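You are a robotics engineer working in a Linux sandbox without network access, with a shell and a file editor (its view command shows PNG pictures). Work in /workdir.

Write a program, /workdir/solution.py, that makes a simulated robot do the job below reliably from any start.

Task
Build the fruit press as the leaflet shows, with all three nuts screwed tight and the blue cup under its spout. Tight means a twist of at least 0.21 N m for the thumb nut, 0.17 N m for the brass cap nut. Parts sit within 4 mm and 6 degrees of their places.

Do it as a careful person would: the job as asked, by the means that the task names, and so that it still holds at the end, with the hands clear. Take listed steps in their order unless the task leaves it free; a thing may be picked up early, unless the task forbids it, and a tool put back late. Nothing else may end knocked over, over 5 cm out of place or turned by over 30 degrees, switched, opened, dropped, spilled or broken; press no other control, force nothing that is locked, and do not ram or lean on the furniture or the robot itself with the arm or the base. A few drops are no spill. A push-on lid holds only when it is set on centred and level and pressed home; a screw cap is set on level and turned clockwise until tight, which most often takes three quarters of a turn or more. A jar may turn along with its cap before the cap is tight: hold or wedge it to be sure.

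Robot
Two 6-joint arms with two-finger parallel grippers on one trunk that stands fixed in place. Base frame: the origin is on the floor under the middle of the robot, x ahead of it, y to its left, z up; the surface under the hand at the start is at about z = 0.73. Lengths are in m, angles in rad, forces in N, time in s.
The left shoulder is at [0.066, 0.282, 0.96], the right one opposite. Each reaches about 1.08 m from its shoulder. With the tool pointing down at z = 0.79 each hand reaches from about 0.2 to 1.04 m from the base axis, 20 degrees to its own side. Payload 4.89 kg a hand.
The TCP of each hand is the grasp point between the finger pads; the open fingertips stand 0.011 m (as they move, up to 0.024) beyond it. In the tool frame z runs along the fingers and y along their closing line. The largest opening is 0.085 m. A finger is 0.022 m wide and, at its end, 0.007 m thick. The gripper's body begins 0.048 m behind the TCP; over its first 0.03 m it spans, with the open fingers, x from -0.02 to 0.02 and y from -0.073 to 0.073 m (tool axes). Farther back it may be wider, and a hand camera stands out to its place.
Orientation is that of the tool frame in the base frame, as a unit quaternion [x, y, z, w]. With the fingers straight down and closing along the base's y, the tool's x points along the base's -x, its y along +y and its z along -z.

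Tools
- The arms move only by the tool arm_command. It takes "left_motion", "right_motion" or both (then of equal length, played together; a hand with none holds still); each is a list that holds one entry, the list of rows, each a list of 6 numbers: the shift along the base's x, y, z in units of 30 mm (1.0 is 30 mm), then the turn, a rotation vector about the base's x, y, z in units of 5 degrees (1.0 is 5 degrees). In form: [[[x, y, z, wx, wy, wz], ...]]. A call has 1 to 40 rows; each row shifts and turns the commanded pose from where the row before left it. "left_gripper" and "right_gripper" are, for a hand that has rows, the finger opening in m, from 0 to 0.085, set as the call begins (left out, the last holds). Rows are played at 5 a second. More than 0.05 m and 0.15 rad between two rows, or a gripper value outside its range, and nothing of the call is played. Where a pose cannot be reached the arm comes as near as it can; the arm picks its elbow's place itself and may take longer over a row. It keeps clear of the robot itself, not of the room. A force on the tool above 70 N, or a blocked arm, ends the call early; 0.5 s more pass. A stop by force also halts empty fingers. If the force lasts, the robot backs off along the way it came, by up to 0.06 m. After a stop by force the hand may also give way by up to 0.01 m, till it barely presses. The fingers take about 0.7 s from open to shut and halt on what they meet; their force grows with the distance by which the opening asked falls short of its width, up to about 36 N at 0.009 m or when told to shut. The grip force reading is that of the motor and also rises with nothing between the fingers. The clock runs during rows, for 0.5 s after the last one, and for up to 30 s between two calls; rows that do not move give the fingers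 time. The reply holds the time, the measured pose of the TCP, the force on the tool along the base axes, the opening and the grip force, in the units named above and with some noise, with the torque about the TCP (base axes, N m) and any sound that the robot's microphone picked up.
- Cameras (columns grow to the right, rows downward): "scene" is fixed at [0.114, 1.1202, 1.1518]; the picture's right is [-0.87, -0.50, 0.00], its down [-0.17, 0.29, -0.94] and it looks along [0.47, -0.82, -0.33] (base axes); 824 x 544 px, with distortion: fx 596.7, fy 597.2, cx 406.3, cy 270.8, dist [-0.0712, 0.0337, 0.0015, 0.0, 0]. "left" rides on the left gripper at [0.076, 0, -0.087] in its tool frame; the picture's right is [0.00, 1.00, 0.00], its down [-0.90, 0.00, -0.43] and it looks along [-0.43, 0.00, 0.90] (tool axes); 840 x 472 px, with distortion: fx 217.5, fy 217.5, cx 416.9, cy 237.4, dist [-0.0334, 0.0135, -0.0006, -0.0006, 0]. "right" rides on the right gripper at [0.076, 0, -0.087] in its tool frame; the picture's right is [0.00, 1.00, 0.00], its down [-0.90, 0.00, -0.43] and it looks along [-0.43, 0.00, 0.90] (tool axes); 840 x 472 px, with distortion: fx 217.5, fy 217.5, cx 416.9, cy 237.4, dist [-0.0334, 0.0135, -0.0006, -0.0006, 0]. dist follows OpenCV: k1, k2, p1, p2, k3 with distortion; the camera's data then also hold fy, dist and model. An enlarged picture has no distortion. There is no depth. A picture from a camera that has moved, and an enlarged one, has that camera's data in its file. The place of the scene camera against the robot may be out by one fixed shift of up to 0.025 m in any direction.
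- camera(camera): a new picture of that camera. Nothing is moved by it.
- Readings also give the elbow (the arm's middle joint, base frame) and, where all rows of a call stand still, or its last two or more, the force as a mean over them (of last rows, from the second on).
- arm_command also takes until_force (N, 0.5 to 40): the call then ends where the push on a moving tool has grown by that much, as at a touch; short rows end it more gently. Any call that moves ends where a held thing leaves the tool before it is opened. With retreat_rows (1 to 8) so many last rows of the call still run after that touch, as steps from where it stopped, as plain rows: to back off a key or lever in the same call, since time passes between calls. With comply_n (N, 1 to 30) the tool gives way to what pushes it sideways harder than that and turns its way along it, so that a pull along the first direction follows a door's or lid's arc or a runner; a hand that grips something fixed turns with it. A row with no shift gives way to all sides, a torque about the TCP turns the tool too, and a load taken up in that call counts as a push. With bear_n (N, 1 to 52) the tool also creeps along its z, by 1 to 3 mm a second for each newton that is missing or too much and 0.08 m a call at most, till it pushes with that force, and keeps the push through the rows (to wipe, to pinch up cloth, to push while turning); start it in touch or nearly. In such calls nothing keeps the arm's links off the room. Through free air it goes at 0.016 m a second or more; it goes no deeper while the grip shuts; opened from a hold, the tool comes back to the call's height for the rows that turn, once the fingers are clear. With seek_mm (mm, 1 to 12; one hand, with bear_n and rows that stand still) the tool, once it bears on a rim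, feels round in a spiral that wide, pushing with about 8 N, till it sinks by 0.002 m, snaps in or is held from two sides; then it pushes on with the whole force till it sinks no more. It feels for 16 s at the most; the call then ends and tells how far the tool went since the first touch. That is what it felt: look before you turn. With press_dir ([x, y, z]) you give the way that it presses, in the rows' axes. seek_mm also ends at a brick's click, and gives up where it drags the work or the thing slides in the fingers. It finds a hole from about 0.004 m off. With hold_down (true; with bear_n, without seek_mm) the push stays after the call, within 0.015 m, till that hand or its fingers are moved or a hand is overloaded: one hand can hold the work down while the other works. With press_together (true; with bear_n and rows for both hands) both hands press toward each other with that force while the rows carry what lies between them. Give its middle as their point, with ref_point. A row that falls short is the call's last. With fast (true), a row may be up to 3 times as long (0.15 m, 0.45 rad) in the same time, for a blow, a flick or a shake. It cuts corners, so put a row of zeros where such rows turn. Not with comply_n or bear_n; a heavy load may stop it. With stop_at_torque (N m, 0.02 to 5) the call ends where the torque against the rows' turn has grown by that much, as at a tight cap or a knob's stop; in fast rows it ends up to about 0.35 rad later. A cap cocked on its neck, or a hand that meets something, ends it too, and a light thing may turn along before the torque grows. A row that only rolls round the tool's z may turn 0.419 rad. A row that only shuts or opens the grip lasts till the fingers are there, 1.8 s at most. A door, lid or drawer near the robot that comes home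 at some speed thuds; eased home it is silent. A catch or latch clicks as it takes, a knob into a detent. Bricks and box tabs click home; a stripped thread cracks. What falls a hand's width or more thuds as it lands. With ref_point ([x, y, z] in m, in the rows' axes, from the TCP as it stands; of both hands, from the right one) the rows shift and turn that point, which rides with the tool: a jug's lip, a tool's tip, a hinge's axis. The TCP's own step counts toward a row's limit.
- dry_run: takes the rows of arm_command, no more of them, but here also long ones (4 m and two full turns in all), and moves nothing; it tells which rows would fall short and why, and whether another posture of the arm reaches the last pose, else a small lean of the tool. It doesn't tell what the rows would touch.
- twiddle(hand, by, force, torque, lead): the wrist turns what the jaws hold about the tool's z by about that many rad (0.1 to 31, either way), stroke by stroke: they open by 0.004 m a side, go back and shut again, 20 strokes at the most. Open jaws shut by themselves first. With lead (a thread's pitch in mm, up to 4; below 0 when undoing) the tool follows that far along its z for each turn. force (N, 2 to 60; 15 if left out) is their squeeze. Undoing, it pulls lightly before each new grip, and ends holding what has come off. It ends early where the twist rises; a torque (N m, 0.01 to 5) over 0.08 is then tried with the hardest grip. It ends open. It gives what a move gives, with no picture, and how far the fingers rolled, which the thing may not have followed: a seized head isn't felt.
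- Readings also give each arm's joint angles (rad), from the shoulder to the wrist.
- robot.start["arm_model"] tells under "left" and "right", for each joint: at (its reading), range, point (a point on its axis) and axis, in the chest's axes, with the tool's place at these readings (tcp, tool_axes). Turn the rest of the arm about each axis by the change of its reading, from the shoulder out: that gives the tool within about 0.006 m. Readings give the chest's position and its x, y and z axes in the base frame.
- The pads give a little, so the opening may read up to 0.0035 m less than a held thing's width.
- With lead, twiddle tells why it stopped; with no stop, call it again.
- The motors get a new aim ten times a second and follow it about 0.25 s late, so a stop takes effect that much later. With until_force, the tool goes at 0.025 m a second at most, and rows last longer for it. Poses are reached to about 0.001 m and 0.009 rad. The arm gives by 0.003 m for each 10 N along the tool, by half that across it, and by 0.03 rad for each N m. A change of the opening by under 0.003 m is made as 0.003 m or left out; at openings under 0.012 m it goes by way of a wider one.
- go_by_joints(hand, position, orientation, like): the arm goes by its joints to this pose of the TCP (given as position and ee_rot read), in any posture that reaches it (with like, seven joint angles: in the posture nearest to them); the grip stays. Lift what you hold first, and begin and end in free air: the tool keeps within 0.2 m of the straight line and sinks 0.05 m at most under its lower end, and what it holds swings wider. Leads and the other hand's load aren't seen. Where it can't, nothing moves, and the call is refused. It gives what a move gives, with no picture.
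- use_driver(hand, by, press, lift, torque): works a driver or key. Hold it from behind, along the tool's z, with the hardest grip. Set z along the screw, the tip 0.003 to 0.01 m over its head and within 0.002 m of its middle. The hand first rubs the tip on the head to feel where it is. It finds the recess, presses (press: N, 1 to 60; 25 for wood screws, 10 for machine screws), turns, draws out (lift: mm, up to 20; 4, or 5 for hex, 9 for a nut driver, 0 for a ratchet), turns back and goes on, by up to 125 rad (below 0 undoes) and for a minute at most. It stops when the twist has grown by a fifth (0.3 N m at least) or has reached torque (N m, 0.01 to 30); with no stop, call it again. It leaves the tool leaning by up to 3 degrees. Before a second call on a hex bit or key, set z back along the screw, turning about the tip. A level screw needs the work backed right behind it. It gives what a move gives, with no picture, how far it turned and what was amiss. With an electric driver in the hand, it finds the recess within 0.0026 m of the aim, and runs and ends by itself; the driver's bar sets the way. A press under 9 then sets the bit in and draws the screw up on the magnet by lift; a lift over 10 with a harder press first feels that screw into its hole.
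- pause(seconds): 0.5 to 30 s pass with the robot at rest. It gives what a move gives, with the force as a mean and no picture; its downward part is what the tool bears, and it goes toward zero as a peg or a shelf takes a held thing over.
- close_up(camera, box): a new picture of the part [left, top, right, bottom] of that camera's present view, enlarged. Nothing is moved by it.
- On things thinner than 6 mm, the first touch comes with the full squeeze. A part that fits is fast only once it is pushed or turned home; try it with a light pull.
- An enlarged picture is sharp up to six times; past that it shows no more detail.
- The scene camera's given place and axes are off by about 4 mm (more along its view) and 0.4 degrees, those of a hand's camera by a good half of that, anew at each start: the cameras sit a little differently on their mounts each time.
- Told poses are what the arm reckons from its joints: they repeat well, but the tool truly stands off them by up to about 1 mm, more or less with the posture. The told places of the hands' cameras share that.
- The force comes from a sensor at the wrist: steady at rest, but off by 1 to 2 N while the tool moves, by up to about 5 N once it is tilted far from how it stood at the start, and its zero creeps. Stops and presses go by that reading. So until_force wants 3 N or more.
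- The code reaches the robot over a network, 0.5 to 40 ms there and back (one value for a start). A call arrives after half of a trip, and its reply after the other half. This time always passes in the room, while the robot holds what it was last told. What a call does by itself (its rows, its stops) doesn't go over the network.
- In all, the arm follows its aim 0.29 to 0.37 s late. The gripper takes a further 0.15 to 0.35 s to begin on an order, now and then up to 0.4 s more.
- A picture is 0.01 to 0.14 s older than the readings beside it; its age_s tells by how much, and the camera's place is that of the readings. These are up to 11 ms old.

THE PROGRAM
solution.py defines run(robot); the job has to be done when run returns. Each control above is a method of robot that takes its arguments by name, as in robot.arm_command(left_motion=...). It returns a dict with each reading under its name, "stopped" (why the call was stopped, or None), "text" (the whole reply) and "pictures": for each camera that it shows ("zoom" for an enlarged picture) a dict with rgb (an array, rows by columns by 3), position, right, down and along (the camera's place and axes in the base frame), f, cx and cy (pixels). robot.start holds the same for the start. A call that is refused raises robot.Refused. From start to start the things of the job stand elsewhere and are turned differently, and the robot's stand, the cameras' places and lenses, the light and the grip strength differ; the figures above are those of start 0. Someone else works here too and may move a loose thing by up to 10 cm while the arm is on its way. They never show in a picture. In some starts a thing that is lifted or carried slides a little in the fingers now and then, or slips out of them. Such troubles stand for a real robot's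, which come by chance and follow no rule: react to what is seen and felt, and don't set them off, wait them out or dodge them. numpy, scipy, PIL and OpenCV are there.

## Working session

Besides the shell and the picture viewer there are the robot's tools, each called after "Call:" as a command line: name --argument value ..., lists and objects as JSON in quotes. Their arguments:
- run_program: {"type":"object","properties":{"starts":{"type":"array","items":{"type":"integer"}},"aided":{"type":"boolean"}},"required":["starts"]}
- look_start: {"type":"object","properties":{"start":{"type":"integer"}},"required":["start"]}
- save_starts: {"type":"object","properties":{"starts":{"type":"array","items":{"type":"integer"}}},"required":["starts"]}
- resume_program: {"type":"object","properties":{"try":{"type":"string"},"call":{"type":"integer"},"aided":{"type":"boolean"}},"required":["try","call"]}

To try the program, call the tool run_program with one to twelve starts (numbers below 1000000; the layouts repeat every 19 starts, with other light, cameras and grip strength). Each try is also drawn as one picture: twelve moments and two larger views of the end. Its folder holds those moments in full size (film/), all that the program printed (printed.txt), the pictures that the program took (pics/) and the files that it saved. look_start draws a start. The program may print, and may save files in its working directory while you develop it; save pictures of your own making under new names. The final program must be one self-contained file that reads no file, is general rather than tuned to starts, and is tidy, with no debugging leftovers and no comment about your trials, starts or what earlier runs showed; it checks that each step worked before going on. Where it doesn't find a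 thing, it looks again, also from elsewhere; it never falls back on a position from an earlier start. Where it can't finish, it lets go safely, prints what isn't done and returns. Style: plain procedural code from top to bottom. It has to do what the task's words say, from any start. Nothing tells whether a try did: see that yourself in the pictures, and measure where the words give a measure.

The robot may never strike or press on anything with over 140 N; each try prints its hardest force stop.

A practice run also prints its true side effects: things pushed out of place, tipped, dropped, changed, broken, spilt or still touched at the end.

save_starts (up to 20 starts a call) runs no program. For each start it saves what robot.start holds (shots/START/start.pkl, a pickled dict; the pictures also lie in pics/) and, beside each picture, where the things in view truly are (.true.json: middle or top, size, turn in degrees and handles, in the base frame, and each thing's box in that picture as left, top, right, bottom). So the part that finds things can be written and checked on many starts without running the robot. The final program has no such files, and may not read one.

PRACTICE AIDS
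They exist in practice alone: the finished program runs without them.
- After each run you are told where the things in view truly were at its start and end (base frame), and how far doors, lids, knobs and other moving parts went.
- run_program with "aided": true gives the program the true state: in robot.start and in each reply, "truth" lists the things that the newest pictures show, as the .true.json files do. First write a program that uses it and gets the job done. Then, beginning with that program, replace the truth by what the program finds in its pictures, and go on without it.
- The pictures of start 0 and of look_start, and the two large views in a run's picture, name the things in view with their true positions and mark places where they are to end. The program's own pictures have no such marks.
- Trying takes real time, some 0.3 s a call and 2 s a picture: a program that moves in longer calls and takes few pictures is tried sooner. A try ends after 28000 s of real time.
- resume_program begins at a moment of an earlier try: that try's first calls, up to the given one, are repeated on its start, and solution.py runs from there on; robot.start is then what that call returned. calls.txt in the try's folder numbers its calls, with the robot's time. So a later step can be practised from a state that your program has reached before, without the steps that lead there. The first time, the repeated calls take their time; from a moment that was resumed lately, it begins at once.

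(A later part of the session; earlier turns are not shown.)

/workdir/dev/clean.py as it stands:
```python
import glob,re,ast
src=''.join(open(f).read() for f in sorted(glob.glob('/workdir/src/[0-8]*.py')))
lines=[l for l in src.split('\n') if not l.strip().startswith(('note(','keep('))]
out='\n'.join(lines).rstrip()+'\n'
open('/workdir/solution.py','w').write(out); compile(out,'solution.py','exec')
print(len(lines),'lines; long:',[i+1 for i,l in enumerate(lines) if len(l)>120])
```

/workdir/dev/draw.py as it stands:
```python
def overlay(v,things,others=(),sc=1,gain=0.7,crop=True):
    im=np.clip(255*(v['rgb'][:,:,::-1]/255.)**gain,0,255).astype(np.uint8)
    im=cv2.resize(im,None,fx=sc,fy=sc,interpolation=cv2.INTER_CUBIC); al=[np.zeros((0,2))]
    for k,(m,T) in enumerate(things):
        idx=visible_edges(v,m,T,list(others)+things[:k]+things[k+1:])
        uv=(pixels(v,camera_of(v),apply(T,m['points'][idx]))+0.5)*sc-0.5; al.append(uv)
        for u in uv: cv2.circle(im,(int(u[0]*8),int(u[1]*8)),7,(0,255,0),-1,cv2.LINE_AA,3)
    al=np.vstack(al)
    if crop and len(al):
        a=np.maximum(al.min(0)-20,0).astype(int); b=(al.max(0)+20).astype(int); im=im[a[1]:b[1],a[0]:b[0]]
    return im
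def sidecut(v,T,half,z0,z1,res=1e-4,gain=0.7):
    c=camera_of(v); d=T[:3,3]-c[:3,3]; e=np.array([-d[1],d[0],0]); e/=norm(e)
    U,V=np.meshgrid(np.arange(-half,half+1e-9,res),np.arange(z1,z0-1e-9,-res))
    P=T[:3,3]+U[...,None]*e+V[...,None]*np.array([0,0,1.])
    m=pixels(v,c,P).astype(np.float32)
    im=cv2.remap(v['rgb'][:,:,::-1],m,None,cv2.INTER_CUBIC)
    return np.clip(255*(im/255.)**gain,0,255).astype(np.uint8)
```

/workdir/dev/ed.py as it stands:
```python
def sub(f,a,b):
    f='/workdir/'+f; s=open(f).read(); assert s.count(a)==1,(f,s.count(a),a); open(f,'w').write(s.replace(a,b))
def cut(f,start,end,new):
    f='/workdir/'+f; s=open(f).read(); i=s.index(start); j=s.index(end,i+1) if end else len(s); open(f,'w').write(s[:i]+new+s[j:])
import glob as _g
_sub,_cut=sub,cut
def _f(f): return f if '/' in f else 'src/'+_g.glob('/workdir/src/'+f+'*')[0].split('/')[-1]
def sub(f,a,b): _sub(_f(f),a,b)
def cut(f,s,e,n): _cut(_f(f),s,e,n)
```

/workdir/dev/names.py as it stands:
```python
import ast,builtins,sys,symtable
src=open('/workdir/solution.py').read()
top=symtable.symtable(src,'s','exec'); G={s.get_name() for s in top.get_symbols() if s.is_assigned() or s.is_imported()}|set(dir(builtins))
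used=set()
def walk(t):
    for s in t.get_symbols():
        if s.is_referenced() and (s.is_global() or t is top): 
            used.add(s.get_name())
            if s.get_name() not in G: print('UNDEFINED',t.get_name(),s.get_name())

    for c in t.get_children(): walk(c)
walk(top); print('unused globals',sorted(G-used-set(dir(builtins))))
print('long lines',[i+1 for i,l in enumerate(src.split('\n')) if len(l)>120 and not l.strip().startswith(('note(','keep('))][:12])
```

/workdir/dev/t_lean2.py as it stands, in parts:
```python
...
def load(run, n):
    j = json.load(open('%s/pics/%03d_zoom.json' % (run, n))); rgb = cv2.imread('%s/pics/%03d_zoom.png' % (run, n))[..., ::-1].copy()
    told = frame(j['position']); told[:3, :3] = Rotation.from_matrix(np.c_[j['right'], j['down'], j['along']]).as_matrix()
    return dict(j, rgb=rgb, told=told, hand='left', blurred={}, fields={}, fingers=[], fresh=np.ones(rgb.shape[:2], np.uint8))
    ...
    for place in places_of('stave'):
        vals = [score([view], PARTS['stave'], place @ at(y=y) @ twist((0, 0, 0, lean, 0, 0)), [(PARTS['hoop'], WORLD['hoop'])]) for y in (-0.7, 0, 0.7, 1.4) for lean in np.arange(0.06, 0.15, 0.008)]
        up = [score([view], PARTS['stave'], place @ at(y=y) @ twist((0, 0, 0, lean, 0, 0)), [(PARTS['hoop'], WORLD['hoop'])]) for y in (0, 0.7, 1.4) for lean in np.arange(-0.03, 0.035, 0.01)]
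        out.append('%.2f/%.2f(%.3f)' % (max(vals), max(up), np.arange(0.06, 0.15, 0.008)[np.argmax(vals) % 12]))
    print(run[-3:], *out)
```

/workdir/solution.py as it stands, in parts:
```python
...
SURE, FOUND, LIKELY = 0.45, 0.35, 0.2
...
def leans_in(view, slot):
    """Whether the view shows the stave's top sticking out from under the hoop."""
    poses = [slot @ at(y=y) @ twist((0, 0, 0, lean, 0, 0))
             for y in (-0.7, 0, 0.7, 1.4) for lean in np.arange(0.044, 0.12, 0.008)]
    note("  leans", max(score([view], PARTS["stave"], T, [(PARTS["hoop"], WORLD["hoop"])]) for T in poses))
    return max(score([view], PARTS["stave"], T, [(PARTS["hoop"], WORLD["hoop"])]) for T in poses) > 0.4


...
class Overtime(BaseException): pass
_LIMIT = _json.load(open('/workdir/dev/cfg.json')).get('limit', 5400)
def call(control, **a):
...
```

```bash
cd /workdir; cut -c1-170 runs/066_start125/log.txt | tr '\n' '~' | sed 's/~  slot / s/g; s/~  leans / l/g' | tr '~' '\n' | head -60
```

```text
STEP 14 after call 349 real 428
    #350 581s arm l n=7  [0.6225, 0.1945, 1.0109] F [0.4, 1.6, 0.6] w 0.0693 0.1 
    #351 582s arm l n=2 {'left_gripper': 0.085} [0.6225, 0.1945, 1.0109] F [0.2, 1.5, 0.5] w 0.0851 0.0  s1.0 l0.18 s1.0 l0.22 s1.0 l0.08 s1.0 l0.18 s1.0 l0.19 s1.0 l0.13 s1.0 l0.17 s1.0 l0.16 s1.0 l0.13 s1.0 l0.45
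    #353 586s arm l n=2 {'left_gripper': 0.0} [0.6225, 0.1945, 1.0109] F [0.4, 1.5, 0.6] w 0.0 21.8 
    #354 590s arm l n=15  [0.5413, 0.1771, 0.9413] F [-0.8, 0.5, 0.9] w 0.0 22.1 
    #355 592s arm l n=10 {'until_force': 4} [0.5414, 0.1771, 0.9117] F [0.5, 0.0, 1.2] w 0.0 22.1 
    #356 595s arm l n=10 {'until_force': 4} [0.5369, 0.1633, 0.9122] F [0.6, 2.0, 1.5] w 0.0 19.3 
    #357 597s arm l n=4  [0.5408, 0.1775, 0.9112] F [-0.1, -0.2, 0.9] w 0.0 23.0 
    #358 598s arm l n=3  [0.5409, 0.1774, 0.9418] F [0.1, 0.6, 0.2] w 0.0 22.5 
== plunger left call 358 rolls 0.04 -0.11
    #359 602s arm l n=14  [0.6427, 0.4851, 0.9214] F [0.5, 0.9, 0.5] w 0.0 21.7 
    #360 604s arm l n=2 {'left_gripper': 0.048} [0.6427, 0.485, 0.9214] F [0.4, 0.8, 0.5] w 0.0475 0.0 
    #362 606s arm l n=7  [0.6614, 0.4176, 0.8716] F [0.5, 0.8, 0.9] w 0.0475 0.0 
  measured plunger [0.1 0.1 -0.1 | 0.1 -0.1 -0.0] 0.57 z 4.88
  levelled [0.0 -0.0 -0.2 | 0.0 0.0 0.0] 0.57
    #364 607s arm l n=2  [0.661, 0.4175, 0.8541] F [0.3, 0.1, 1.0] w 0.0475 0.1 
    #365 609s arm l n=9 {'until_force': 4} [0.6611, 0.4174, 0.8265] F [0.2, 0.7, 0.9] w 0.0475 0.2 
  at grip [-0.3 0.1 -0.2 | -0.1 0.1 -0.5]
    #366 611s arm l n=2 {'left_gripper': 0.0} [0.6611, 0.4175, 0.8266] F [-0.4, 0.5, 1.3] w 0.032 28.9 
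    #367 612s arm l n=5  [0.6608, 0.4177, 0.8568] F [-0.4, 0.4, -1.7] w 0.032 28.7 
    #368 616s arm l n=15  [0.545, 0.1941, 1.0183] F [0.6, 1.7, -0.8] w 0.032 28.5 
  hold [0.0 -0.1 0.4 | -0.0 -0.0 0.0] 0.56 0.56 0.56
  support stand [0.3 0.0 0.0 | 0.0 0.0 -0.0] 0.65
    #372 618s arm l n=2  [0.5453, 0.1927, 1.0041] F [0.5, 1.0, -0.6] w 0.032 28.9 
    #373 619s arm l n=2  [0.5456, 0.1926, 0.9959] F [0.2, 1.1, 0.1] w 0.032 28.9 
    #374 626s arm l n=31 {'until_force': 10} [0.5459, 0.1955, 0.9166] F [0.9, 0.9, 2.2] w 0.032 29.1 stopped in row 30 (left hand): TOUCH
  down [0.3 1.0 0.2 | 0.0 0.3 -0.7]
    #375 627s arm l n=2 {'left_gripper': 0.048} [0.5458, 0.1955, 0.9166] F [1.0, 0.7, 1.5] w 0.0479 0.1 
    #376 629s arm l n=6  [0.5459, 0.1954, 0.961] F [0.7, 1.2, 0.3] w 0.0479 0.0 
    #378 631s arm l n=7  [0.5654, 0.2623, 1.0113] F [0.8, -0.1, 0.9] w 0.0479 0.0 
  measured plunger [0.5 0.9 -0.3 | 0.0 -0.2 -0.0] 0.59 z 94.65
  levelled [0.2 0.9 -0.4 | 0.0 0.0 -0.0] 0.57
  misfit plunger 0.24
STEP 15 after call 379 real 475
    #380 634s arm l n=7  [0.5915, 0.1946, 1.0008] F [0.7, 0.7, 1.2] w 0.0479 0.1 
    #381 636s arm l n=2 {'left_gripper': 0.085} [0.5915, 0.1946, 1.0008] F [0.8, 0.5, 1.3] w 0.0848 0.1 
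    #384 638s arm l n=7  [0.5913, 0.2645, 1.0503] F [0.3, 0.7, 0.9] w 0.0848 0.1 
  measured hoop [0.4 -0.7 0.4 | 0.0 -0.7 0.0] 0.75 z 151.35
  levelled [0.3 -0.7 0.5 | 0.0 0.0 -0.0] 0.72
  misfit hoop 0.23
== crossbar left call 385 rolls -0.24 0.68
    #386 640s arm l n=2 {'left_gripper': 0.026} [0.5913, 0.2645, 1.0503] F [0.3, 0.9, 0.9] w 0.0264 0.2 
    #387 644s arm l n=15  [0.7353, -0.0664, 0.932] F [0.5, 1.0, 1.2] w 0.0264 0.2 
    #389 646s arm l n=7  [0.6861, -0.1164, 0.8824] F [-0.1, -0.2, 1.1] w 0.0264 0.1 
  measured crossbar [-1.1 -0.1 -0.2 | -0.0 -0.1 -0.2] 0.71 z 4.77
  levelled [-1.2 -0.1 -0.2 | 0.0 0.0 -0.2] 0.71
    #391 648s arm l n=2  [0.6845, -0.1156, 0.8649] F [0.9, 0.7, 0.0] w 0.0264 0.1 
    #392 650s arm l n=10 {'until_force': 4} [0.6848, -0.1158, 0.8333] F [0.2, 0.1, 1.8] w 0.0264 0.1 
  at grip [0.0 0.3 -0.3 | 0.0 0.4 -0.6]
    #393 652s arm l n=2 {'left_gripper': 0.0} [0.6847, -0.1158, 0.8333] F [-0.1, 0.3, 1.8] w 0.0109 28.7 
    #394 653s arm l n=5  [0.6845, -0.1158, 0.8632] F [0.3, 0.7, -3.1] w 0.0109 29.2 
    #395 658s arm l n=19  [0.5458, 0.1936, 1.0859] F [0.7, 0.2, -2.0] w 0.0109 29.1 
  hold [0.5 -0.2 0.5 | 0.3 -0.6 0.3] 0.52 0.53 0.53
  support stand [0.1 -0.1 0.0 | 0.0 0.0 0.0] 0.68
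    #399 660s arm l n=2  [0.5463, 0.1945, 1.0715] F [-0.2, -0.2, -3.0] w 0.0109 28.8 
    #400 661s arm l n=2  [0.5458, 0.1952, 1.064] F [0.3, 0.6, -1.5] w 0.0109 29.1 
    #401 665s arm l n=16 {'until_force': 10} [0.5459, 0.1949, 1.0279] F [0.2, 0.6, -1.3] w 0.0109 29.1 stopped in row 15 (left hand): TOUCH
  down [-0.3 0.2 -0.2 | 0.1 -0.1 -0.5]
    #402 667s arm l n=2 {'left_gripper': 0.026} [0.5459, 0.195, 1.028] F [0.9, 0.8, 0.7] w 0.0264 0.0 
```

```bash
cd /workdir; sed -i 's/np.arange(0.06, 0.15, 0.008)/np.arange(0.044, 0.12, 0.008)/g; s/np.argmax(vals) % 12/np.argmax(vals) % 10/' dev/t_lean2.py; python dev/t_lean2.py | sed 's/\/[0-9.]*([0-9.]*)//g'; python - <<'EOF'
import sys; sys.path.insert(0,'/workdir/dev')
from ed import *
sub('60_run','for T in poses) > 0.4','for T in poses) > FOUND')
EOF
python dev/clean.py; python dev/names.py; grep -n "note(\|keep(\|_N\[\|_mm(\|_tb" solution.py
```

```text
[0.672 0.153 1.097] 115 0.12 0.14 0.15 0.23 0.11 0.11 0.26 0.13 0.26 0.21
[0.67  0.248 1.096] 116 0.17 0.25 0.16 0.19 0.19 0.11 0.16 0.16 0.17 0.17
[0.457 0.153 1.098] 117 0.19 0.14 0.20 0.31 0.28 0.29 0.16 0.16 0.10 0.10
[0.552 0.245 1.097] 118 0.26 0.20 0.19 0.16 0.14 0.14 0.14 0.17 0.15 0.17
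[0.615 0.252 1.097] 119 0.30 0.24 0.22 0.26 0.44 0.60 0.20 0.44 0.10 0.20
[0.616 0.2   1.098] 120 0.17 0.18 0.13 0.12 0.15 0.36 0.13 0.22 0.28 0.16
[0.559 0.149 1.096] 121 0.19 0.17 0.25 0.20 0.16 0.19 0.16 0.17 0.13 0.23
[0.504 0.242 1.098] 122 0.28 0.20 0.30 0.20 0.22 0.23 0.17 0.18 0.17 0.16
[0.503 0.304 1.097] 123 0.17 0.18 0.20 0.21 0.12 0.16 0.19 0.17 0.13 0.16
[0.473 0.143 1.097] 124 0.18 0.16 0.18 0.18 0.22 0.20 0.17 0.17 0.14 0.15
[0.548 0.195 1.098] 125 0.15 0.17 0.08 0.17 0.18 0.16 0.18 0.14 0.13 0.54
[0.496 0.248 1.097] 126 0.23 0.28 0.16 0.22 0.15 0.16 0.12 0.18 0.11 0.18
2025 lines; long: []
unused globals ['run']
long lines []
```

```bash
cd /workdir; cp solution.py dev/solution_clean_v8.py; rm -rf dev/src_v8; cp -r src dev/src_v8
```

```text
(no output)
```

Call:
run_program --starts '[127,128,129,130,131,132,133,134,135,136,137,138]'

```text
start 127: the program ran to its end; ended at 1081 s after 402 calls; force stops 0; side effects: none; picture: runs/067_start127/film.png
truly, at the start (base frame, m): fruit press stand middle [0.523, 0.27, 0.846], turned -170.0 degrees; tasting cup middle [0.404, 0.473, 0.762], turned -89.0 degrees; juice pan middle [0.597, 0.66, 0.746], turned -89.0 degrees; basket floor middle [0.427, 0.676, 0.745], turned -89.0 degrees; wooden stave middle [0.419, 0.0, 0.779], turned -90.0 degrees; wooden stave middle [0.419, -0.056, 0.779], turned -90.0 degrees; wooden stave middle [0.419, -0.112, 0.779], turned -90.0 degrees; wooden stave middle [0.419, -0.168, 0.779], turned -90.0 degrees; wooden stave middle [0.419, -0.224, 0.779], turned -90.0 degrees; wooden stave middle [0.489, 0.001, 0.779], turned -90.0 degrees; wooden stave middle [0.489, -0.055, 0.779], turned -90.0 degrees; wooden stave middle [0.489,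 -0.111, 0.779], turned -90.0 degrees; wooden stave middle [0.489, -0.167, 0.779], turned -90.0 degrees; wooden stave middle [0.489, -0.223, 0.779], turned -90.0 degrees; basket hoop middle [0.503, 0.502, 0.745], turned -89.0 degrees; press plunger middle [0.65, 0.509, 0.78], turned -95.0 degrees
truly, at the end (base frame, m): fruit press stand middle [0.523, 0.27, 0.846], turned -170.0 degrees; tasting cup middle [0.503, 0.393, 0.757], turned -22.0 degrees; juice pan middle [0.52, 0.29, 0.811], turned -171.0 degrees; basket floor middle [0.523, 0.268, 0.815], turned -135.0 degrees; wooden stave middle [0.419, 0.0, 0.779], turned -90.0 degrees; wooden stave middle [0.419, -0.056, 0.779], turned -90.0 degrees; wooden stave middle [0.419, -0.112, 0.779], turned -90.0 degrees; wooden stave middle [0.419, -0.168, 0.779], turned -90.0 degrees; wooden stave middle [0.419, -0.224, 0.779], turned -90.0 degrees; wooden stave middle [0.489, 0.001, 0.779], turned -90.0 degrees; wooden stave middle [0.489, -0.055, 0.779], turned -90.0 degrees; wooden stave middle [0.489, -0.111, 0.779], turned -90.0 degrees; wooden stave middle [0.489, -0.167, 0.779], turned -90.0 degrees; wooden stave middle [0.489, -0.223, 0.779], turned -90.0 degrees; basket hoop middle [0.502, 0.497, 0.745], turned -88.0 degrees; press plunger middle [0.65, 0.508, 0.78], turned -94.0 degrees
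Setback: the pan is not in the fingers any more.
Setback: the floor is not where it should be.
Setback: the floor is not where it should be.
Setback: the floor is not where it should be.
Setback: the floor is not where it should be.
Setback: the fingers did not get round the floor.
Setback: the floor is not where it should be.
Setback: the floor is not where it should be.
Setback: the floor is not where it should be.
Setback: the fingers did not get round the floor.
Not done: fitting the floor, fitting the stave, fitting the stave, fitting the stave, fitting the stave, fitting the stave, fitting the stave, fitting the stave, fitting the stave, fitting the stave, fitting the stave, checking the staves, fitting the hoop, checking the staves, fitting the plunger, checking the hoop, fitting the crossbar, fitting the thumb nut, fitting the thumb nut, fitting the handwheel, fitting the cap nut, checking the cup

start 128: the program ran to its end; ended at 1329 s after 492 calls; force stops 0; side effects: none; picture: runs/067_start128/film.png
truly, at the start (base frame, m): fruit press stand middle [0.417, 0.189, 0.846], turned -3.0 degrees; tasting cup middle [0.351, 0.359, 0.762], turned -92.0 degrees; juice pan middle [0.555, 0.535, 0.746], turned -92.0 degrees; basket floor middle [0.385, 0.561, 0.745], turned -92.0 degrees; wooden stave middle [0.377, -0.027, 0.779], turned -91.0 degrees; wooden stave middle [0.376, -0.083, 0.779], turned -91.0 degrees; wooden stave middle [0.375, -0.139, 0.779], turned -91.0 degrees; wooden stave middle [0.374, -0.195, 0.779], turned -91.0 degrees; wooden stave middle [0.373, -0.251, 0.779], turned -91.0 degrees; wooden stave middle [0.447, -0.028, 0.779], turned -91.0 degrees; wooden stave middle [0.446, -0.084, 0.779], turned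 -91.0 degrees; wooden stave middle [0.445, -0.14, 0.779], turned -91.0 degrees; wooden stave middle [0.444, -0.196, 0.779], turned -91.0 degrees; wooden stave middle [0.443, -0.252, 0.779], turned -91.0 degrees; basket hoop middle [0.452, 0.382, 0.745], turned -92.0 degrees; press plunger middle [0.594, 0.37, 0.78], turned -92.0 degrees
truly, at the end (base frame, m): fruit press stand middle [0.417, 0.189, 0.846], turned -3.0 degrees; tasting cup middle [0.409, 0.064, 0.757], turned 160.0 degrees; juice pan middle [0.416, 0.169, 0.811], turned -4.0 degrees; basket floor middle [0.418, 0.19, 0.814], turned -112.0 degrees; wooden stave middle [0.421, 0.24, 0.853], turned -3.0 degrees; wooden stave middle [0.392, 0.232, 0.853], turned 32.0 degrees; wooden stave middle [0.372, 0.208, 0.853], turned 69.0 degrees; wooden stave middle [0.464, 0.172, 0.853], turned 68.0 degrees; wooden stave middle [0.445, 0.148, 0.853], turned 33.0 degrees; wooden stave middle [0.45, 0.229, 0.853], turned -39.0 degrees; wooden stave middle [0.467, 0.203, 0.853], turned -76.0 degrees; wooden stave middle [0.37, 0.178, 0.853], turned -76.0 degrees; wooden stave middle [0.386, 0.153, 0.853], turned -39.0 degrees; wooden stave middle [0.415, 0.141, 0.853], turned -4.0 degrees; basket hoop middle [0.418, 0.191, 0.891], turned -110.0 degrees; press plunger middle [0.417, 0.19, 0.87], turned -125.0 degrees
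The press is built.

start 129: the program ran to its end; ended at 1379 s after 529 calls; force stops 0; side effects: none; picture: runs/067_start129/film.png
truly, at the start (base frame, m): fruit press stand middle [0.515, 0.254, 0.846], turned -90.0 degrees; tasting cup middle [0.356, 0.478, 0.762], turned -88.0 degrees; juice pan middle [0.547, 0.668, 0.746], turned -88.0 degrees; basket floor middle [0.376, 0.682, 0.745], turned -88.0 degrees; wooden stave middle [0.382, 0.048, 0.779], turned -94.0 degrees; wooden stave middle [0.378, -0.008, 0.779], turned -94.0 degrees; wooden stave middle [0.375, -0.064, 0.779], turned -94.0 degrees; wooden stave middle [0.371, -0.12, 0.779], turned -94.0 degrees; wooden stave middle [0.367, -0.175, 0.779], turned -94.0 degrees; wooden stave middle [0.452, 0.044, 0.779], turned -94.0 degrees; wooden stave middle [0.448, -0.012, 0.779], turned -94.0 degrees; wooden stave middle [0.445, -0.068, 0.779], turned -94.0 degrees; wooden stave middle [0.441, -0.124, 0.779], turned -94.0 degrees; wooden stave middle [0.437, -0.18, 0.779], turned -94.0 degrees; basket hoop middle [0.455, 0.508, 0.745], turned -88.0 degrees; press plunger middle [0.598, 0.506, 0.78], turned -88.0 degrees
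truly, at the end (base frame, m): fruit press stand middle [0.515, 0.254, 0.846], turned -90.0 degrees; tasting cup middle [0.39, 0.253, 0.757], turned -117.0 degrees; juice pan middle [0.494, 0.255, 0.811], turned -90.0 degrees; basket floor middle [0.516, 0.254, 0.814], turned 126.0 degrees; wooden stave middle [0.565, 0.254, 0.853], turned -92.0 degrees; wooden stave middle [0.556, 0.225, 0.853], turned 53.0 degrees; wooden stave middle [0.531, 0.207, 0.853], turned 18.0 degrees; wooden stave middle [0.5, 0.207, 0.853], turned -18.0 degrees; wooden stave middle [0.475, 0.225, 0.853], turned -54.0 degrees; wooden stave middle [0.557, 0.283, 0.853], turned -54.0 degrees; wooden stave middle [0.532, 0.301, 0.853], turned -18.0 degrees; wooden stave middle [0.5, 0.301, 0.853], turned 18.0 degrees; wooden stave middle [0.475, 0.284, 0.853], turned 54.0 degrees; wooden stave middle [0.466, 0.254, 0.853], turned -90.0 degrees; basket hoop middle [0.515, 0.255, 0.891], turned -135.0 degrees; press plunger middle [0.515, 0.255, 0.87], turned -118.0 degrees
The press is built.

start 130: the program ran to its end; ended at 1326 s after 492 calls; force stops 0; side effects: none; picture: runs/067_start130/film.png
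truly, at the start (base frame, m): fruit press stand middle [0.543, 0.247, 0.846], turned 86.0 degrees; tasting cup middle [0.447, 0.468, 0.762], turned -90.0 degrees; juice pan middle [0.645, 0.65, 0.746], turned -90.0 degrees; basket floor middle [0.475, 0.671, 0.745], turned -90.0 degrees; wooden stave middle [0.47, 0.047, 0.779], turned -90.0 degrees; wooden stave middle [0.47, -0.009, 0.779], turned -90.0 degrees; wooden stave middle [0.47, -0.065, 0.779], turned -90.0 degrees; wooden stave middle [0.47, -0.121, 0.779], turned -90.0 degrees; wooden stave middle [0.47, -0.177, 0.779], turned -90.0 degrees; wooden stave middle [0.54, 0.047, 0.779], turned -90.0 degrees; wooden stave middle [0.54, -0.009, 0.779], turned -90.0 degrees; wooden stave middle [0.54, -0.065, 0.779], turned -90.0 degrees; wooden stave middle [0.54, -0.121, 0.779], turned -90.0 degrees; wooden stave middle [0.54, -0.177, 0.779], turned -90.0 degrees; basket hoop middle [0.547, 0.494, 0.745], turned -90.0 degrees; press plunger middle [0.689, 0.486, 0.78], turned -90.0 degrees
truly, at the end (base frame, m): fruit press stand middle [0.543, 0.247, 0.846], turned 86.0 degrees; tasting cup middle [0.668, 0.238, 0.757], turned -124.0 degrees; juice pan middle [0.565, 0.245, 0.811], turned 86.0 degrees; basket floor middle [0.545, 0.246, 0.814], turned 121.0 degrees; wooden stave middle [0.495, 0.25, 0.853], turned -95.0 degrees; wooden stave middle [0.507, 0.278, 0.853], turned 49.0 degrees; wooden stave middle [0.533, 0.295, 0.853], turned 14.0 degrees; wooden stave middle [0.557, 0.197, 0.853], turned 14.0 degrees; wooden stave middle [0.588, 0.272, 0.853], turned -59.0 degrees; wooden stave middle [0.502, 0.221, 0.853], turned 121.0 degrees; wooden stave middle [0.526, 0.2, 0.853], turned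 -22.0 degrees; wooden stave middle [0.564, 0.292, 0.853], turned -23.0 degrees; wooden stave middle [0.583, 0.214, 0.853], turned 50.0 degrees; wooden stave middle [0.595, 0.242, 0.853], turned -95.0 degrees; basket hoop middle [0.545, 0.247, 0.891], turned -142.0 degrees; press plunger middle [0.544, 0.248, 0.87], turned -109.0 degrees
The press is built.

start 131: the program ran to its end; ended at 1345 s after 505 calls; force stops 0; side effects: none; picture: runs/067_start131/film.png
truly, at the start (base frame, m): fruit press stand middle [0.53, 0.25, 0.846], turned -92.0 degrees; tasting cup middle [0.406, 0.487, 0.762], turned -6.0 degrees; juice pan middle [0.606, 0.657, 0.746], turned -86.0 degrees; basket floor middle [0.435, 0.663, 0.745], turned -86.0 degrees; wooden stave middle [0.42, 0.047, 0.779], turned -90.0 degrees; wooden stave middle [0.42, -0.009, 0.779], turned -90.0 degrees; wooden stave middle [0.42, -0.065, 0.779], turned -90.0 degrees; wooden stave middle [0.42, -0.121, 0.779], turned -90.0 degrees; wooden stave middle [0.42, -0.177, 0.779], turned -90.0 degrees; wooden stave middle [0.49, 0.047, 0.779], turned -90.0 degrees; wooden stave middle [0.49, -0.009, 0.779], turned -90.0 degrees; wooden stave middle [0.49, -0.065, 0.779], turned -90.0 degrees; wooden stave middle [0.49, -0.121, 0.779], turned -90.0 degrees; wooden stave middle [0.49, -0.177, 0.779], turned -90.0 degrees; basket hoop middle [0.521, 0.494, 0.745], turned -86.0 degrees; press plunger middle [0.664, 0.498, 0.78], turned -86.0 degrees
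truly, at the end (base frame, m): fruit press stand middle [0.53, 0.25, 0.846], turned -92.0 degrees; tasting cup middle [0.405, 0.253, 0.757], turned -38.0 degrees; juice pan middle [0.51, 0.251, 0.811], turned -91.0 degrees; basket floor middle [0.532, 0.25, 0.814], turned 160.0 degrees; wooden stave middle [0.582, 0.249, 0.853], turned -92.0 degrees; wooden stave middle [0.572, 0.219, 0.853], turned 52.0 degrees; wooden stave middle [0.546, 0.202, 0.853], turned 16.0 degrees; wooden stave middle [0.514, 0.202, 0.853], turned -20.0 degrees; wooden stave middle [0.491, 0.222, 0.853], turned -55.0 degrees; wooden stave middle [0.573, 0.278, 0.853], turned 124.0 degrees; wooden stave middle [0.549, 0.296, 0.853], turned -20.0 degrees; wooden stave middle [0.517, 0.297, 0.853], turned 16.0 degrees; wooden stave middle [0.492, 0.281, 0.853], turned 51.0 degrees; wooden stave middle [0.482, 0.251, 0.853], turned -93.0 degrees; basket hoop middle [0.532, 0.25, 0.891], turned -134.0 degrees; press plunger middle [0.531, 0.25, 0.87], turned -103.0 degrees
The press is built.

start 132: the program ran to its end; ended at 1391 s after 516 calls; force stops 0; side effects: none; picture: runs/067_start132/film.png
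truly, at the start (base frame, m): fruit press stand middle [0.518, 0.147, 0.846], turned 160.0 degrees; tasting cup middle [0.349, 0.397, 0.762], turned -38.0 degrees; juice pan middle [0.562, 0.533, 0.746], turned -90.0 degrees; basket floor middle [0.392, 0.553, 0.745], turned -90.0 degrees; wooden stave middle [0.365, -0.074, 0.779], turned -87.0 degrees; wooden stave middle [0.367, -0.13, 0.779], turned -87.0 degrees; wooden stave middle [0.37, -0.186, 0.779], turned -87.0 degrees; wooden stave middle [0.373, -0.241, 0.779], turned -87.0 degrees; wooden stave middle [0.376, -0.297, 0.779], turned -87.0 degrees; wooden stave middle [0.434, -0.07, 0.779], turned -87.0 degrees; wooden stave middle [0.437, -0.126, 0.779], turned -87.0 degrees; wooden stave middle [0.44, -0.182, 0.779], turned -87.0 degrees; wooden stave middle [0.443, -0.238, 0.779], turned -87.0 degrees; wooden stave middle [0.446, -0.294, 0.779], turned -87.0 degrees; basket hoop middle [0.465, 0.377, 0.745], turned -90.0 degrees; press plunger middle [0.607, 0.37, 0.78], turned -90.0 degrees
truly, at the end (base frame, m): fruit press stand middle [0.518, 0.147, 0.846], turned 160.0 degrees; tasting cup middle [0.561, 0.265, 0.757], turned 2.0 degrees; juice pan middle [0.526, 0.167, 0.811], turned 161.0 degrees; basket floor middle [0.52, 0.147, 0.814], turned -164.0 degrees; wooden stave middle [0.503, 0.1, 0.853], turned -20.0 degrees; wooden stave middle [0.534, 0.099, 0.853], turned 16.0 degrees; wooden stave middle [0.559, 0.117, 0.853], turned 52.0 degrees; wooden stave middle [0.481, 0.178, 0.853], turned 52.0 degrees; wooden stave middle [0.506, 0.195, 0.853], turned 16.0 degrees; wooden stave middle [0.478, 0.119, 0.853], turned -56.0 degrees; wooden stave middle [0.47, 0.149, 0.853],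 turned -92.0 degrees; wooden stave middle [0.57, 0.145, 0.853], turned -92.0 degrees; wooden stave middle [0.562, 0.175, 0.853], turned -56.0 degrees; wooden stave middle [0.537, 0.194, 0.853], turned -20.0 degrees; basket hoop middle [0.52, 0.147, 0.891], turned -125.0 degrees; press plunger middle [0.517, 0.147, 0.87], turned -124.0 degrees
Setback: the stave needs another grip.
Setback: the stave is not in the fingers any more.
The press is built.

start 133: the program ran to its end; ended at 1393 s after 517 calls; force stops 0; side effects: none; picture: runs/067_start133/film.png
truly, at the start (base frame, m): fruit press stand middle [0.53, 0.254, 0.846], turned -170.0 degrees; tasting cup middle [0.414, 0.433, 0.762], turned -89.0 degrees; juice pan middle [0.608, 0.619, 0.746], turned -89.0 degrees; basket floor middle [0.438, 0.636, 0.745], turned -89.0 degrees; wooden stave middle [0.444, 0.071, 0.779], turned -99.0 degrees; wooden stave middle [0.435, 0.015, 0.779], turned -99.0 degrees; wooden stave middle [0.425, -0.04, 0.779], turned -99.0 degrees; wooden stave middle [0.416, -0.095, 0.779], turned -99.0 degrees; wooden stave middle [0.407, -0.15, 0.779], turned -99.0 degrees; wooden stave middle [0.513, 0.059, 0.779], turned -99.0 degrees; wooden stave middle [0.504, 0.004, 0.779], turned -99.0 degrees; wooden stave middle [0.494, -0.051, 0.779], turned -99.0 degrees; wooden stave middle [0.485, -0.106, 0.779], turned -99.0 degrees; wooden stave middle [0.476, -0.162, 0.779], turned -99.0 degrees; basket hoop middle [0.513, 0.461, 0.745], turned -89.0 degrees; press plunger middle [0.655, 0.457, 0.78], turned -89.0 degrees
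truly, at the end (base frame, m): fruit press stand middle [0.533, 0.235, 0.846], turned -170.0 degrees; tasting cup middle [0.511, 0.359, 0.757], turned 161.0 degrees; juice pan middle [0.53, 0.256, 0.811], turned -170.0 degrees; basket floor middle [0.533, 0.236, 0.814], turned -134.0 degrees; wooden stave middle [0.542, 0.187, 0.853], turned 10.0 degrees; wooden stave middle [0.511, 0.191, 0.853], turned -26.0 degrees; wooden stave middle [0.49, 0.213, 0.853], turned -62.0 degrees; wooden stave middle [0.578, 0.26, 0.853], turned -62.0 degrees; wooden stave middle [0.556, 0.281, 0.853], turned -26.0 degrees; wooden stave middle [0.57, 0.202, 0.853], turned 46.0 degrees; wooden stave middle [0.583, 0.23, 0.853], turned 83.0 degrees; wooden stave middle [0.484, 0.244, 0.853], turned 82.0 degrees; wooden stave middle [0.498, 0.271, 0.853], turned 46.0 degrees; wooden stave middle [0.525, 0.286, 0.853], turned 10.0 degrees; basket hoop middle [0.533, 0.236, 0.891], turned -92.0 degrees; press plunger middle [0.535, 0.235, 0.87], turned -109.0 degrees
The press is built.

start 134: the program ran to its end; ended at 1837 s after 662 calls; force stops 0; side effects: none; picture: runs/067_start134/film.png
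truly, at the start (base frame, m): fruit press stand middle [0.671, 0.154, 0.846], turned -92.0 degrees; tasting cup middle [0.515, 0.35, 0.762], turned -90.0 degrees; juice pan middle [0.712, 0.533, 0.746], turned -90.0 degrees; basket floor middle [0.542, 0.553, 0.745], turned -90.0 degrees; wooden stave middle [0.521, -0.053, 0.779], turned -94.0 degrees; wooden stave middle [0.518, -0.109, 0.779], turned -94.0 degrees; wooden stave middle [0.514, -0.165, 0.779], turned -94.0 degrees; wooden stave middle [0.51, -0.22, 0.779], turned -94.0 degrees; wooden stave middle [0.507, -0.276, 0.779], turned -94.0 degrees; wooden stave middle [0.591, -0.057, 0.779], turned -94.0 degrees; wooden stave middle [0.588, -0.113, 0.779], turned -94.0 degrees; wooden stave middle [0.584, -0.169, 0.779], turned -94.0 degrees; wooden stave middle [0.58, -0.225, 0.779], turned -94.0 degrees; wooden stave middle [0.577, -0.281, 0.779], turned -94.0 degrees; basket hoop middle [0.615, 0.377, 0.745], turned -90.0 degrees; press plunger middle [0.757, 0.37, 0.78], turned -90.0 degrees
truly, at the end (base frame, m): fruit press stand middle [0.671, 0.154, 0.846], turned -92.0 degrees; tasting cup middle [0.546, 0.159, 0.757], turned -107.0 degrees; juice pan middle [0.651, 0.155, 0.811], turned -92.0 degrees; basket floor middle [0.672, 0.153, 0.814], turned 158.0 degrees; wooden stave middle [0.722, 0.15, 0.853], turned -93.0 degrees; wooden stave middle [0.711, 0.122, 0.853], turned 50.0 degrees; wooden stave middle [0.684, 0.105, 0.853], turned 14.0 degrees; wooden stave middle [0.66, 0.202, 0.853], turned 14.0 degrees; wooden stave middle [0.634, 0.185, 0.853], turned 50.0 degrees; wooden stave middle [0.714, 0.18, 0.853], turned -57.0 degrees; wooden stave middle [0.691, 0.2, 0.853],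 turned -22.0 degrees; wooden stave middle [0.653, 0.107, 0.853], turned -22.0 degrees; wooden stave middle [0.63, 0.126, 0.853], turned -58.0 degrees; wooden stave middle [0.623, 0.157, 0.853], turned -94.0 degrees; basket hoop middle [0.671, 0.153, 0.891], turned -127.0 degrees; press plunger middle [0.671, 0.155, 0.87], turned -108.0 degrees
Setback: the thumb nut is not in the fingers any more.
The press is built.

start 135: the program ran to its end; ended at 1309 s after 504 calls; force stops 0; side effects: none; picture: runs/067_start135/film.png
truly, at the start (base frame, m): fruit press stand middle [0.669, 0.248, 0.846], turned 19.0 degrees; tasting cup middle [0.513, 0.471, 0.762], turned -86.0 degrees; juice pan middle [0.697, 0.667, 0.746], turned -86.0 degrees; basket floor middle [0.526, 0.675, 0.745], turned -86.0 degrees; wooden stave middle [0.52, 0.047, 0.779], turned -90.0 degrees; wooden stave middle [0.52, -0.009, 0.779], turned -90.0 degrees; wooden stave middle [0.52, -0.065, 0.779], turned -90.0 degrees; wooden stave middle [0.52, -0.121, 0.779], turned -90.0 degrees; wooden stave middle [0.52, -0.177, 0.779], turned -90.0 degrees; wooden stave middle [0.59, 0.047, 0.779], turned -90.0 degrees; wooden stave middle [0.59, -0.009, 0.779], turned -90.0 degrees; wooden stave middle [0.59, -0.065, 0.779], turned -90.0 degrees; wooden stave middle [0.59, -0.121, 0.779], turned -90.0 degrees; wooden stave middle [0.59, -0.177, 0.779], turned -90.0 degrees; basket hoop middle [0.611, 0.505, 0.745], turned -86.0 degrees; press plunger middle [0.753, 0.507, 0.78], turned -86.0 degrees
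truly, at the end (base frame, m): fruit press stand middle [0.669, 0.248, 0.846], turned 19.0 degrees; tasting cup middle [0.709, 0.13, 0.757], turned 172.0 degrees; juice pan middle [0.677, 0.228, 0.811], turned 18.0 degrees; basket floor middle [0.67, 0.249, 0.814], turned -89.0 degrees; wooden stave middle [0.654, 0.296, 0.853], turned 18.0 degrees; wooden stave middle [0.686, 0.296, 0.853], turned -18.0 degrees; wooden stave middle [0.71, 0.278, 0.853], turned -53.0 degrees; wooden stave middle [0.63, 0.22, 0.853], turned -52.0 degrees; wooden stave middle [0.655, 0.201, 0.853], turned -18.0 degrees; wooden stave middle [0.63, 0.278, 0.853], turned 55.0 degrees; wooden stave middle [0.621, 0.248, 0.853], turned -89.0 degrees; wooden stave middle [0.721, 0.249, 0.853], turned -90.0 degrees; wooden stave middle [0.711, 0.22, 0.853], turned 55.0 degrees; wooden stave middle [0.687, 0.202, 0.853], turned 18.0 degrees; basket hoop middle [0.671, 0.249, 0.891], turned -132.0 degrees; press plunger middle [0.671, 0.248, 0.87], turned -97.0 degrees
The press is built.

start 136: the program ran to its end; ended at 1405 s after 553 calls; force stops 0; side effects: none; picture: runs/067_start136/film.png
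truly, at the start (base frame, m): fruit press stand middle [0.455, 0.154, 0.846], turned 165.0 degrees; tasting cup middle [0.347, 0.357, 0.762], turned -93.0 degrees; juice pan middle [0.554, 0.528, 0.746], turned -93.0 degrees; basket floor middle [0.386, 0.558, 0.745], turned -93.0 degrees; wooden stave middle [0.363, -0.074, 0.779], turned -86.0 degrees; wooden stave middle [0.368, -0.129, 0.779], turned -86.0 degrees; wooden stave middle [0.372, -0.185, 0.779], turned -86.0 degrees; wooden stave middle [0.376, -0.241, 0.779], turned -86.0 degrees; wooden stave middle [0.38, -0.297, 0.779], turned -86.0 degrees; wooden stave middle [0.433, -0.068, 0.779], turned -86.0 degrees; wooden stave middle [0.437, -0.124, 0.779], turned -86.0 degrees; wooden stave middle [0.442, -0.18, 0.779], turned -86.0 degrees; wooden stave middle [0.446, -0.236, 0.779], turned -86.0 degrees; wooden stave middle [0.45, -0.292, 0.779], turned -86.0 degrees; basket hoop middle [0.448, 0.378, 0.745], turned -93.0 degrees; press plunger middle [0.59, 0.362, 0.78], turned -93.0 degrees
truly, at the end (base frame, m): fruit press stand middle [0.455, 0.154, 0.846], turned 165.0 degrees; tasting cup middle [0.487, 0.276, 0.757], turned -33.0 degrees; juice pan middle [0.461, 0.174, 0.811], turned 165.0 degrees; basket floor middle [0.456, 0.153, 0.814], turned -161.0 degrees; wooden stave middle [0.442, 0.106, 0.853], turned -16.0 degrees; wooden stave middle [0.473, 0.106, 0.853], turned 20.0 degrees; wooden stave middle [0.497, 0.125, 0.853], turned 55.0 degrees; wooden stave middle [0.414, 0.182, 0.853], turned 56.0 degrees; wooden stave middle [0.439, 0.2, 0.853], turned 20.0 degrees; wooden stave middle [0.415, 0.123, 0.853], turned -52.0 degrees; wooden stave middle [0.406, 0.152, 0.853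], turned -89.0 degrees; wooden stave middle [0.506, 0.155, 0.853], turned -89.0 degrees; wooden stave middle [0.495, 0.184, 0.853], turned -53.0 degrees; wooden stave middle [0.47, 0.201, 0.853], turned -17.0 degrees; basket hoop middle [0.455, 0.154, 0.891], turned -124.0 degrees; press plunger middle [0.455, 0.156, 0.87], turned -123.0 degrees
Setback: the handwheel does not go down to its place.
The press is built.

start 137: the program ran to its end; ended at 1257 s after 480 calls; force stops 0; side effects: none; picture: runs/067_start137/film.png
truly, at the start (base frame, m): fruit press stand middle [0.55, 0.244, 0.846], turned -91.0 degrees; tasting cup middle [0.399, 0.499, 0.762], turned 143.0 degrees; juice pan middle [0.612, 0.633, 0.746], turned -90.0 degrees; basket floor middle [0.442, 0.653, 0.745], turned -90.0 degrees; wooden stave middle [0.42, 0.047, 0.779], turned -90.0 degrees; wooden stave middle [0.42, -0.009, 0.779], turned -90.0 degrees; wooden stave middle [0.42, -0.065, 0.779], turned -90.0 degrees; wooden stave middle [0.42, -0.121, 0.779], turned -90.0 degrees; wooden stave middle [0.42, -0.177, 0.779], turned -90.0 degrees; wooden stave middle [0.49, 0.047, 0.779], turned -90.0 degrees; wooden stave middle [0.49, -0.009, 0.779], turned -90.0 degrees; wooden stave middle [0.49, -0.065, 0.779], turned -90.0 degrees; wooden stave middle [0.49, -0.121, 0.779], turned -90.0 degrees; wooden stave middle [0.49, -0.177, 0.779], turned -90.0 degrees; basket hoop middle [0.515, 0.477, 0.745], turned -90.0 degrees; press plunger middle [0.655, 0.49, 0.78], turned -2.0 degrees
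truly, at the end (base frame, m): fruit press stand middle [0.55, 0.244, 0.846], turned -91.0 degrees; tasting cup middle [0.425, 0.247, 0.757], turned 112.0 degrees; juice pan middle [0.53, 0.245, 0.811], turned -92.0 degrees; basket floor middle [0.552, 0.244, 0.814], turned -57.0 degrees; wooden stave middle [0.602, 0.242, 0.853], turned -92.0 degrees; wooden stave middle [0.591, 0.213, 0.853], turned 51.0 degrees; wooden stave middle [0.565, 0.196, 0.853], turned 14.0 degrees; wooden stave middle [0.533, 0.197, 0.853], turned -21.0 degrees; wooden stave middle [0.51, 0.216, 0.853], turned -56.0 degrees; wooden stave middle [0.594, 0.272, 0.853], turned -56.0 degrees; wooden stave middle [0.569, 0.291, 0.853], turned -21.0 degrees; wooden stave middle [0.538, 0.292, 0.853], turned 15.0 degrees; wooden stave middle [0.513, 0.275, 0.853], turned 51.0 degrees; wooden stave middle [0.502, 0.246, 0.853], turned -93.0 degrees; basket hoop middle [0.552, 0.244, 0.891], turned -139.0 degrees; press plunger middle [0.551, 0.244, 0.87], turned -17.0 degrees
The press is built.

start 138: the program ran to its end; ended at 1408 s after 559 calls; force stops 0; side effects: none; picture: runs/067_start138/film.png
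truly, at the start (base frame, m): fruit press stand middle [0.615, 0.25, 0.846], turned -90.0 degrees; tasting cup middle [0.449, 0.484, 0.762], turned -106.0 degrees; juice pan middle [0.645, 0.664, 0.746], turned -85.0 degrees; basket floor middle [0.474, 0.671, 0.745], turned -85.0 degrees; wooden stave middle [0.471, 0.043, 0.779], turned -93.0 degrees; wooden stave middle [0.469, -0.013, 0.779], turned -93.0 degrees; wooden stave middle [0.466, -0.069, 0.779], turned -93.0 degrees; wooden stave middle [0.463, -0.125, 0.779], turned -93.0 degrees; wooden stave middle [0.461, -0.181, 0.779], turned -93.0 degrees; wooden stave middle [0.541, 0.039, 0.779], turned -93.0 degrees; wooden stave middle [0.538, -0.017, 0.779], turned -93.0 degrees; wooden stave middle [0.536, -0.072, 0.779], turned -93.0 degrees; wooden stave middle [0.533, -0.128, 0.779], turned -93.0 degrees; wooden stave middle [0.531, -0.184, 0.779], turned -93.0 degrees; basket hoop middle [0.561, 0.501, 0.745], turned -85.0 degrees; press plunger middle [0.699, 0.494, 0.78], turned 31.0 degrees
truly, at the end (base frame, m): fruit press stand middle [0.615, 0.25, 0.846], turned -90.0 degrees; tasting cup middle [0.49, 0.251, 0.757], turned -136.0 degrees; juice pan middle [0.594, 0.25, 0.811], turned -90.0 degrees; basket floor middle [0.616, 0.25, 0.814], turned -54.0 degrees; wooden stave middle [0.665, 0.25, 0.853], turned -90.0 degrees; wooden stave middle [0.656, 0.221, 0.853], turned 54.0 degrees; wooden stave middle [0.632, 0.202, 0.853], turned 18.0 degrees; wooden stave middle [0.6, 0.297, 0.853], turned 19.0 degrees; wooden stave middle [0.575, 0.279, 0.853], turned 55.0 degrees; wooden stave middle [0.656, 0.28, 0.853], turned -54.0 degrees; wooden stave middle [0.631, 0.297, 0.853],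 turned -17.0 degrees; wooden stave middle [0.601, 0.203, 0.853], turned -17.0 degrees; wooden stave middle [0.575, 0.22, 0.853], turned -53.0 degrees; wooden stave middle [0.566, 0.249, 0.853], turned -90.0 degrees; basket hoop middle [0.615, 0.25, 0.891], turned -132.0 degrees; press plunger middle [0.616, 0.25, 0.87], turned 16.0 degrees
Setback: the stave does not go down to its place.
The press is built.
```

```bash
cd /workdir; ls runs/067_start127/pics | grep png | tr '\n' ' ' | sed 's/_zoom.png//g'; echo; python - <<'EOF'
import glob,json
for f in sorted(glob.glob('/workdir/runs/067_start127/pics/*_zoom.json'))[22:60]:
    j=json.load(open(f)); print(f[-13:-10],[round(v,3) for v in j['position']],round(j['f']),end=' | ')
EOF
```

```text
000_left.png 000_right.png 000_scene.png 012 013 015 016 019 020 022 023 026 027 031 033 038 042 043 046 047 050 051 053 054 058 062 064 071 078 081 084 087 096 098 101 104 106 108 112 114 121 122 123 129 132 135 137 144 145 146 153 155 158 160 162 165 167 169 172 174 176 179 181 183 185 187 189 193 195 198 200 202 205 207 209 211 214 216 218 220 222 225 227 229 231 233 235 239 241 244 246 248 251 253 255 257 259 261 264 266 268 270 272 274 277 279 281 284 286 289 292 294 296 298 300 303 305 307 309 311 313 315 317 319 323 325 330 332 338 339 340 346 348 352 354 356 358 360 362 365 367 369 371 373 375 377 379 381 385 387 390 392 394 396 398 400 404 406 409 411 413 415 417 419 422 424 426 428 430 432 434 436 438 441 443 
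062 [0.302, 0.495, 0.967] 1141 | 064 [0.337, 0.434, 0.916] 929 | 071 [0.513, 0.317, 0.897] 717 | 078 [0.513, 0.318, 0.913] 934 | 081 [0.444, 0.306, 0.963] 1149 | 084 [0.67, 0.603, 0.94] 566 | 087 [0.724, 0.646, 0.89] 470 | 096 [0.516, 0.441, 1.117] 371 | 098 [0.486, 0.532, 1.117] 390 | 101 [0.487, 0.351, 1.117] 389 | 104 [0.509, 0.496, 1.059] 368 | 106 [0.479, 0.587, 1.059] 410 | 108 [0.479, 0.408, 1.058] 408 | 112 [0.521, 0.423, 0.961] 568 | 114 [0.587, 0.398, 0.911] 472 | 121 [0.522, 0.162, 0.953] 394 | 122 [0.522, 0.162, 0.953] 214 | 123 [0.522, 0.162, 0.953] 377 | 129 [0.523, 0.161, 0.96] 481 | 132 [0.474, 0.21, 1.012] 575 | 135 [0.26, 0.7, 0.917] 693 | 137 [0.316, 0.66, 0.883] 583 | 144 [0.434, 0.338, 0.957] 516 | 145 [0.434, 0.338, 0.957] 499 | 146 [0.434, 0.338, 0.957] 451 | 153 [0.434, 0.337, 0.952] 583 | 155 [0.423, 0.405, 0.987] 698 | 158 [0.492, 0.269, 1.116] 372 | 160 [0.461, 0.36, 1.116] 390 | 162 [0.462, 0.179, 1.116] 388 | 165 [0.491, 0.267, 1.053] 510 | 167 [0.461, 0.358, 1.054] 581 | 169 [0.461, 0.178, 1.054] 576 | 172 [0.491, 0.489, 1.117] 372 | 174 [0.461, 0.579, 1.117] 389 | 176 [0.46, 0.399, 1.116] 389 | 179 [0.491, 0.05, 1.116] 374 | 181 [0.462, 0.139, 1.116] 388 | 
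```

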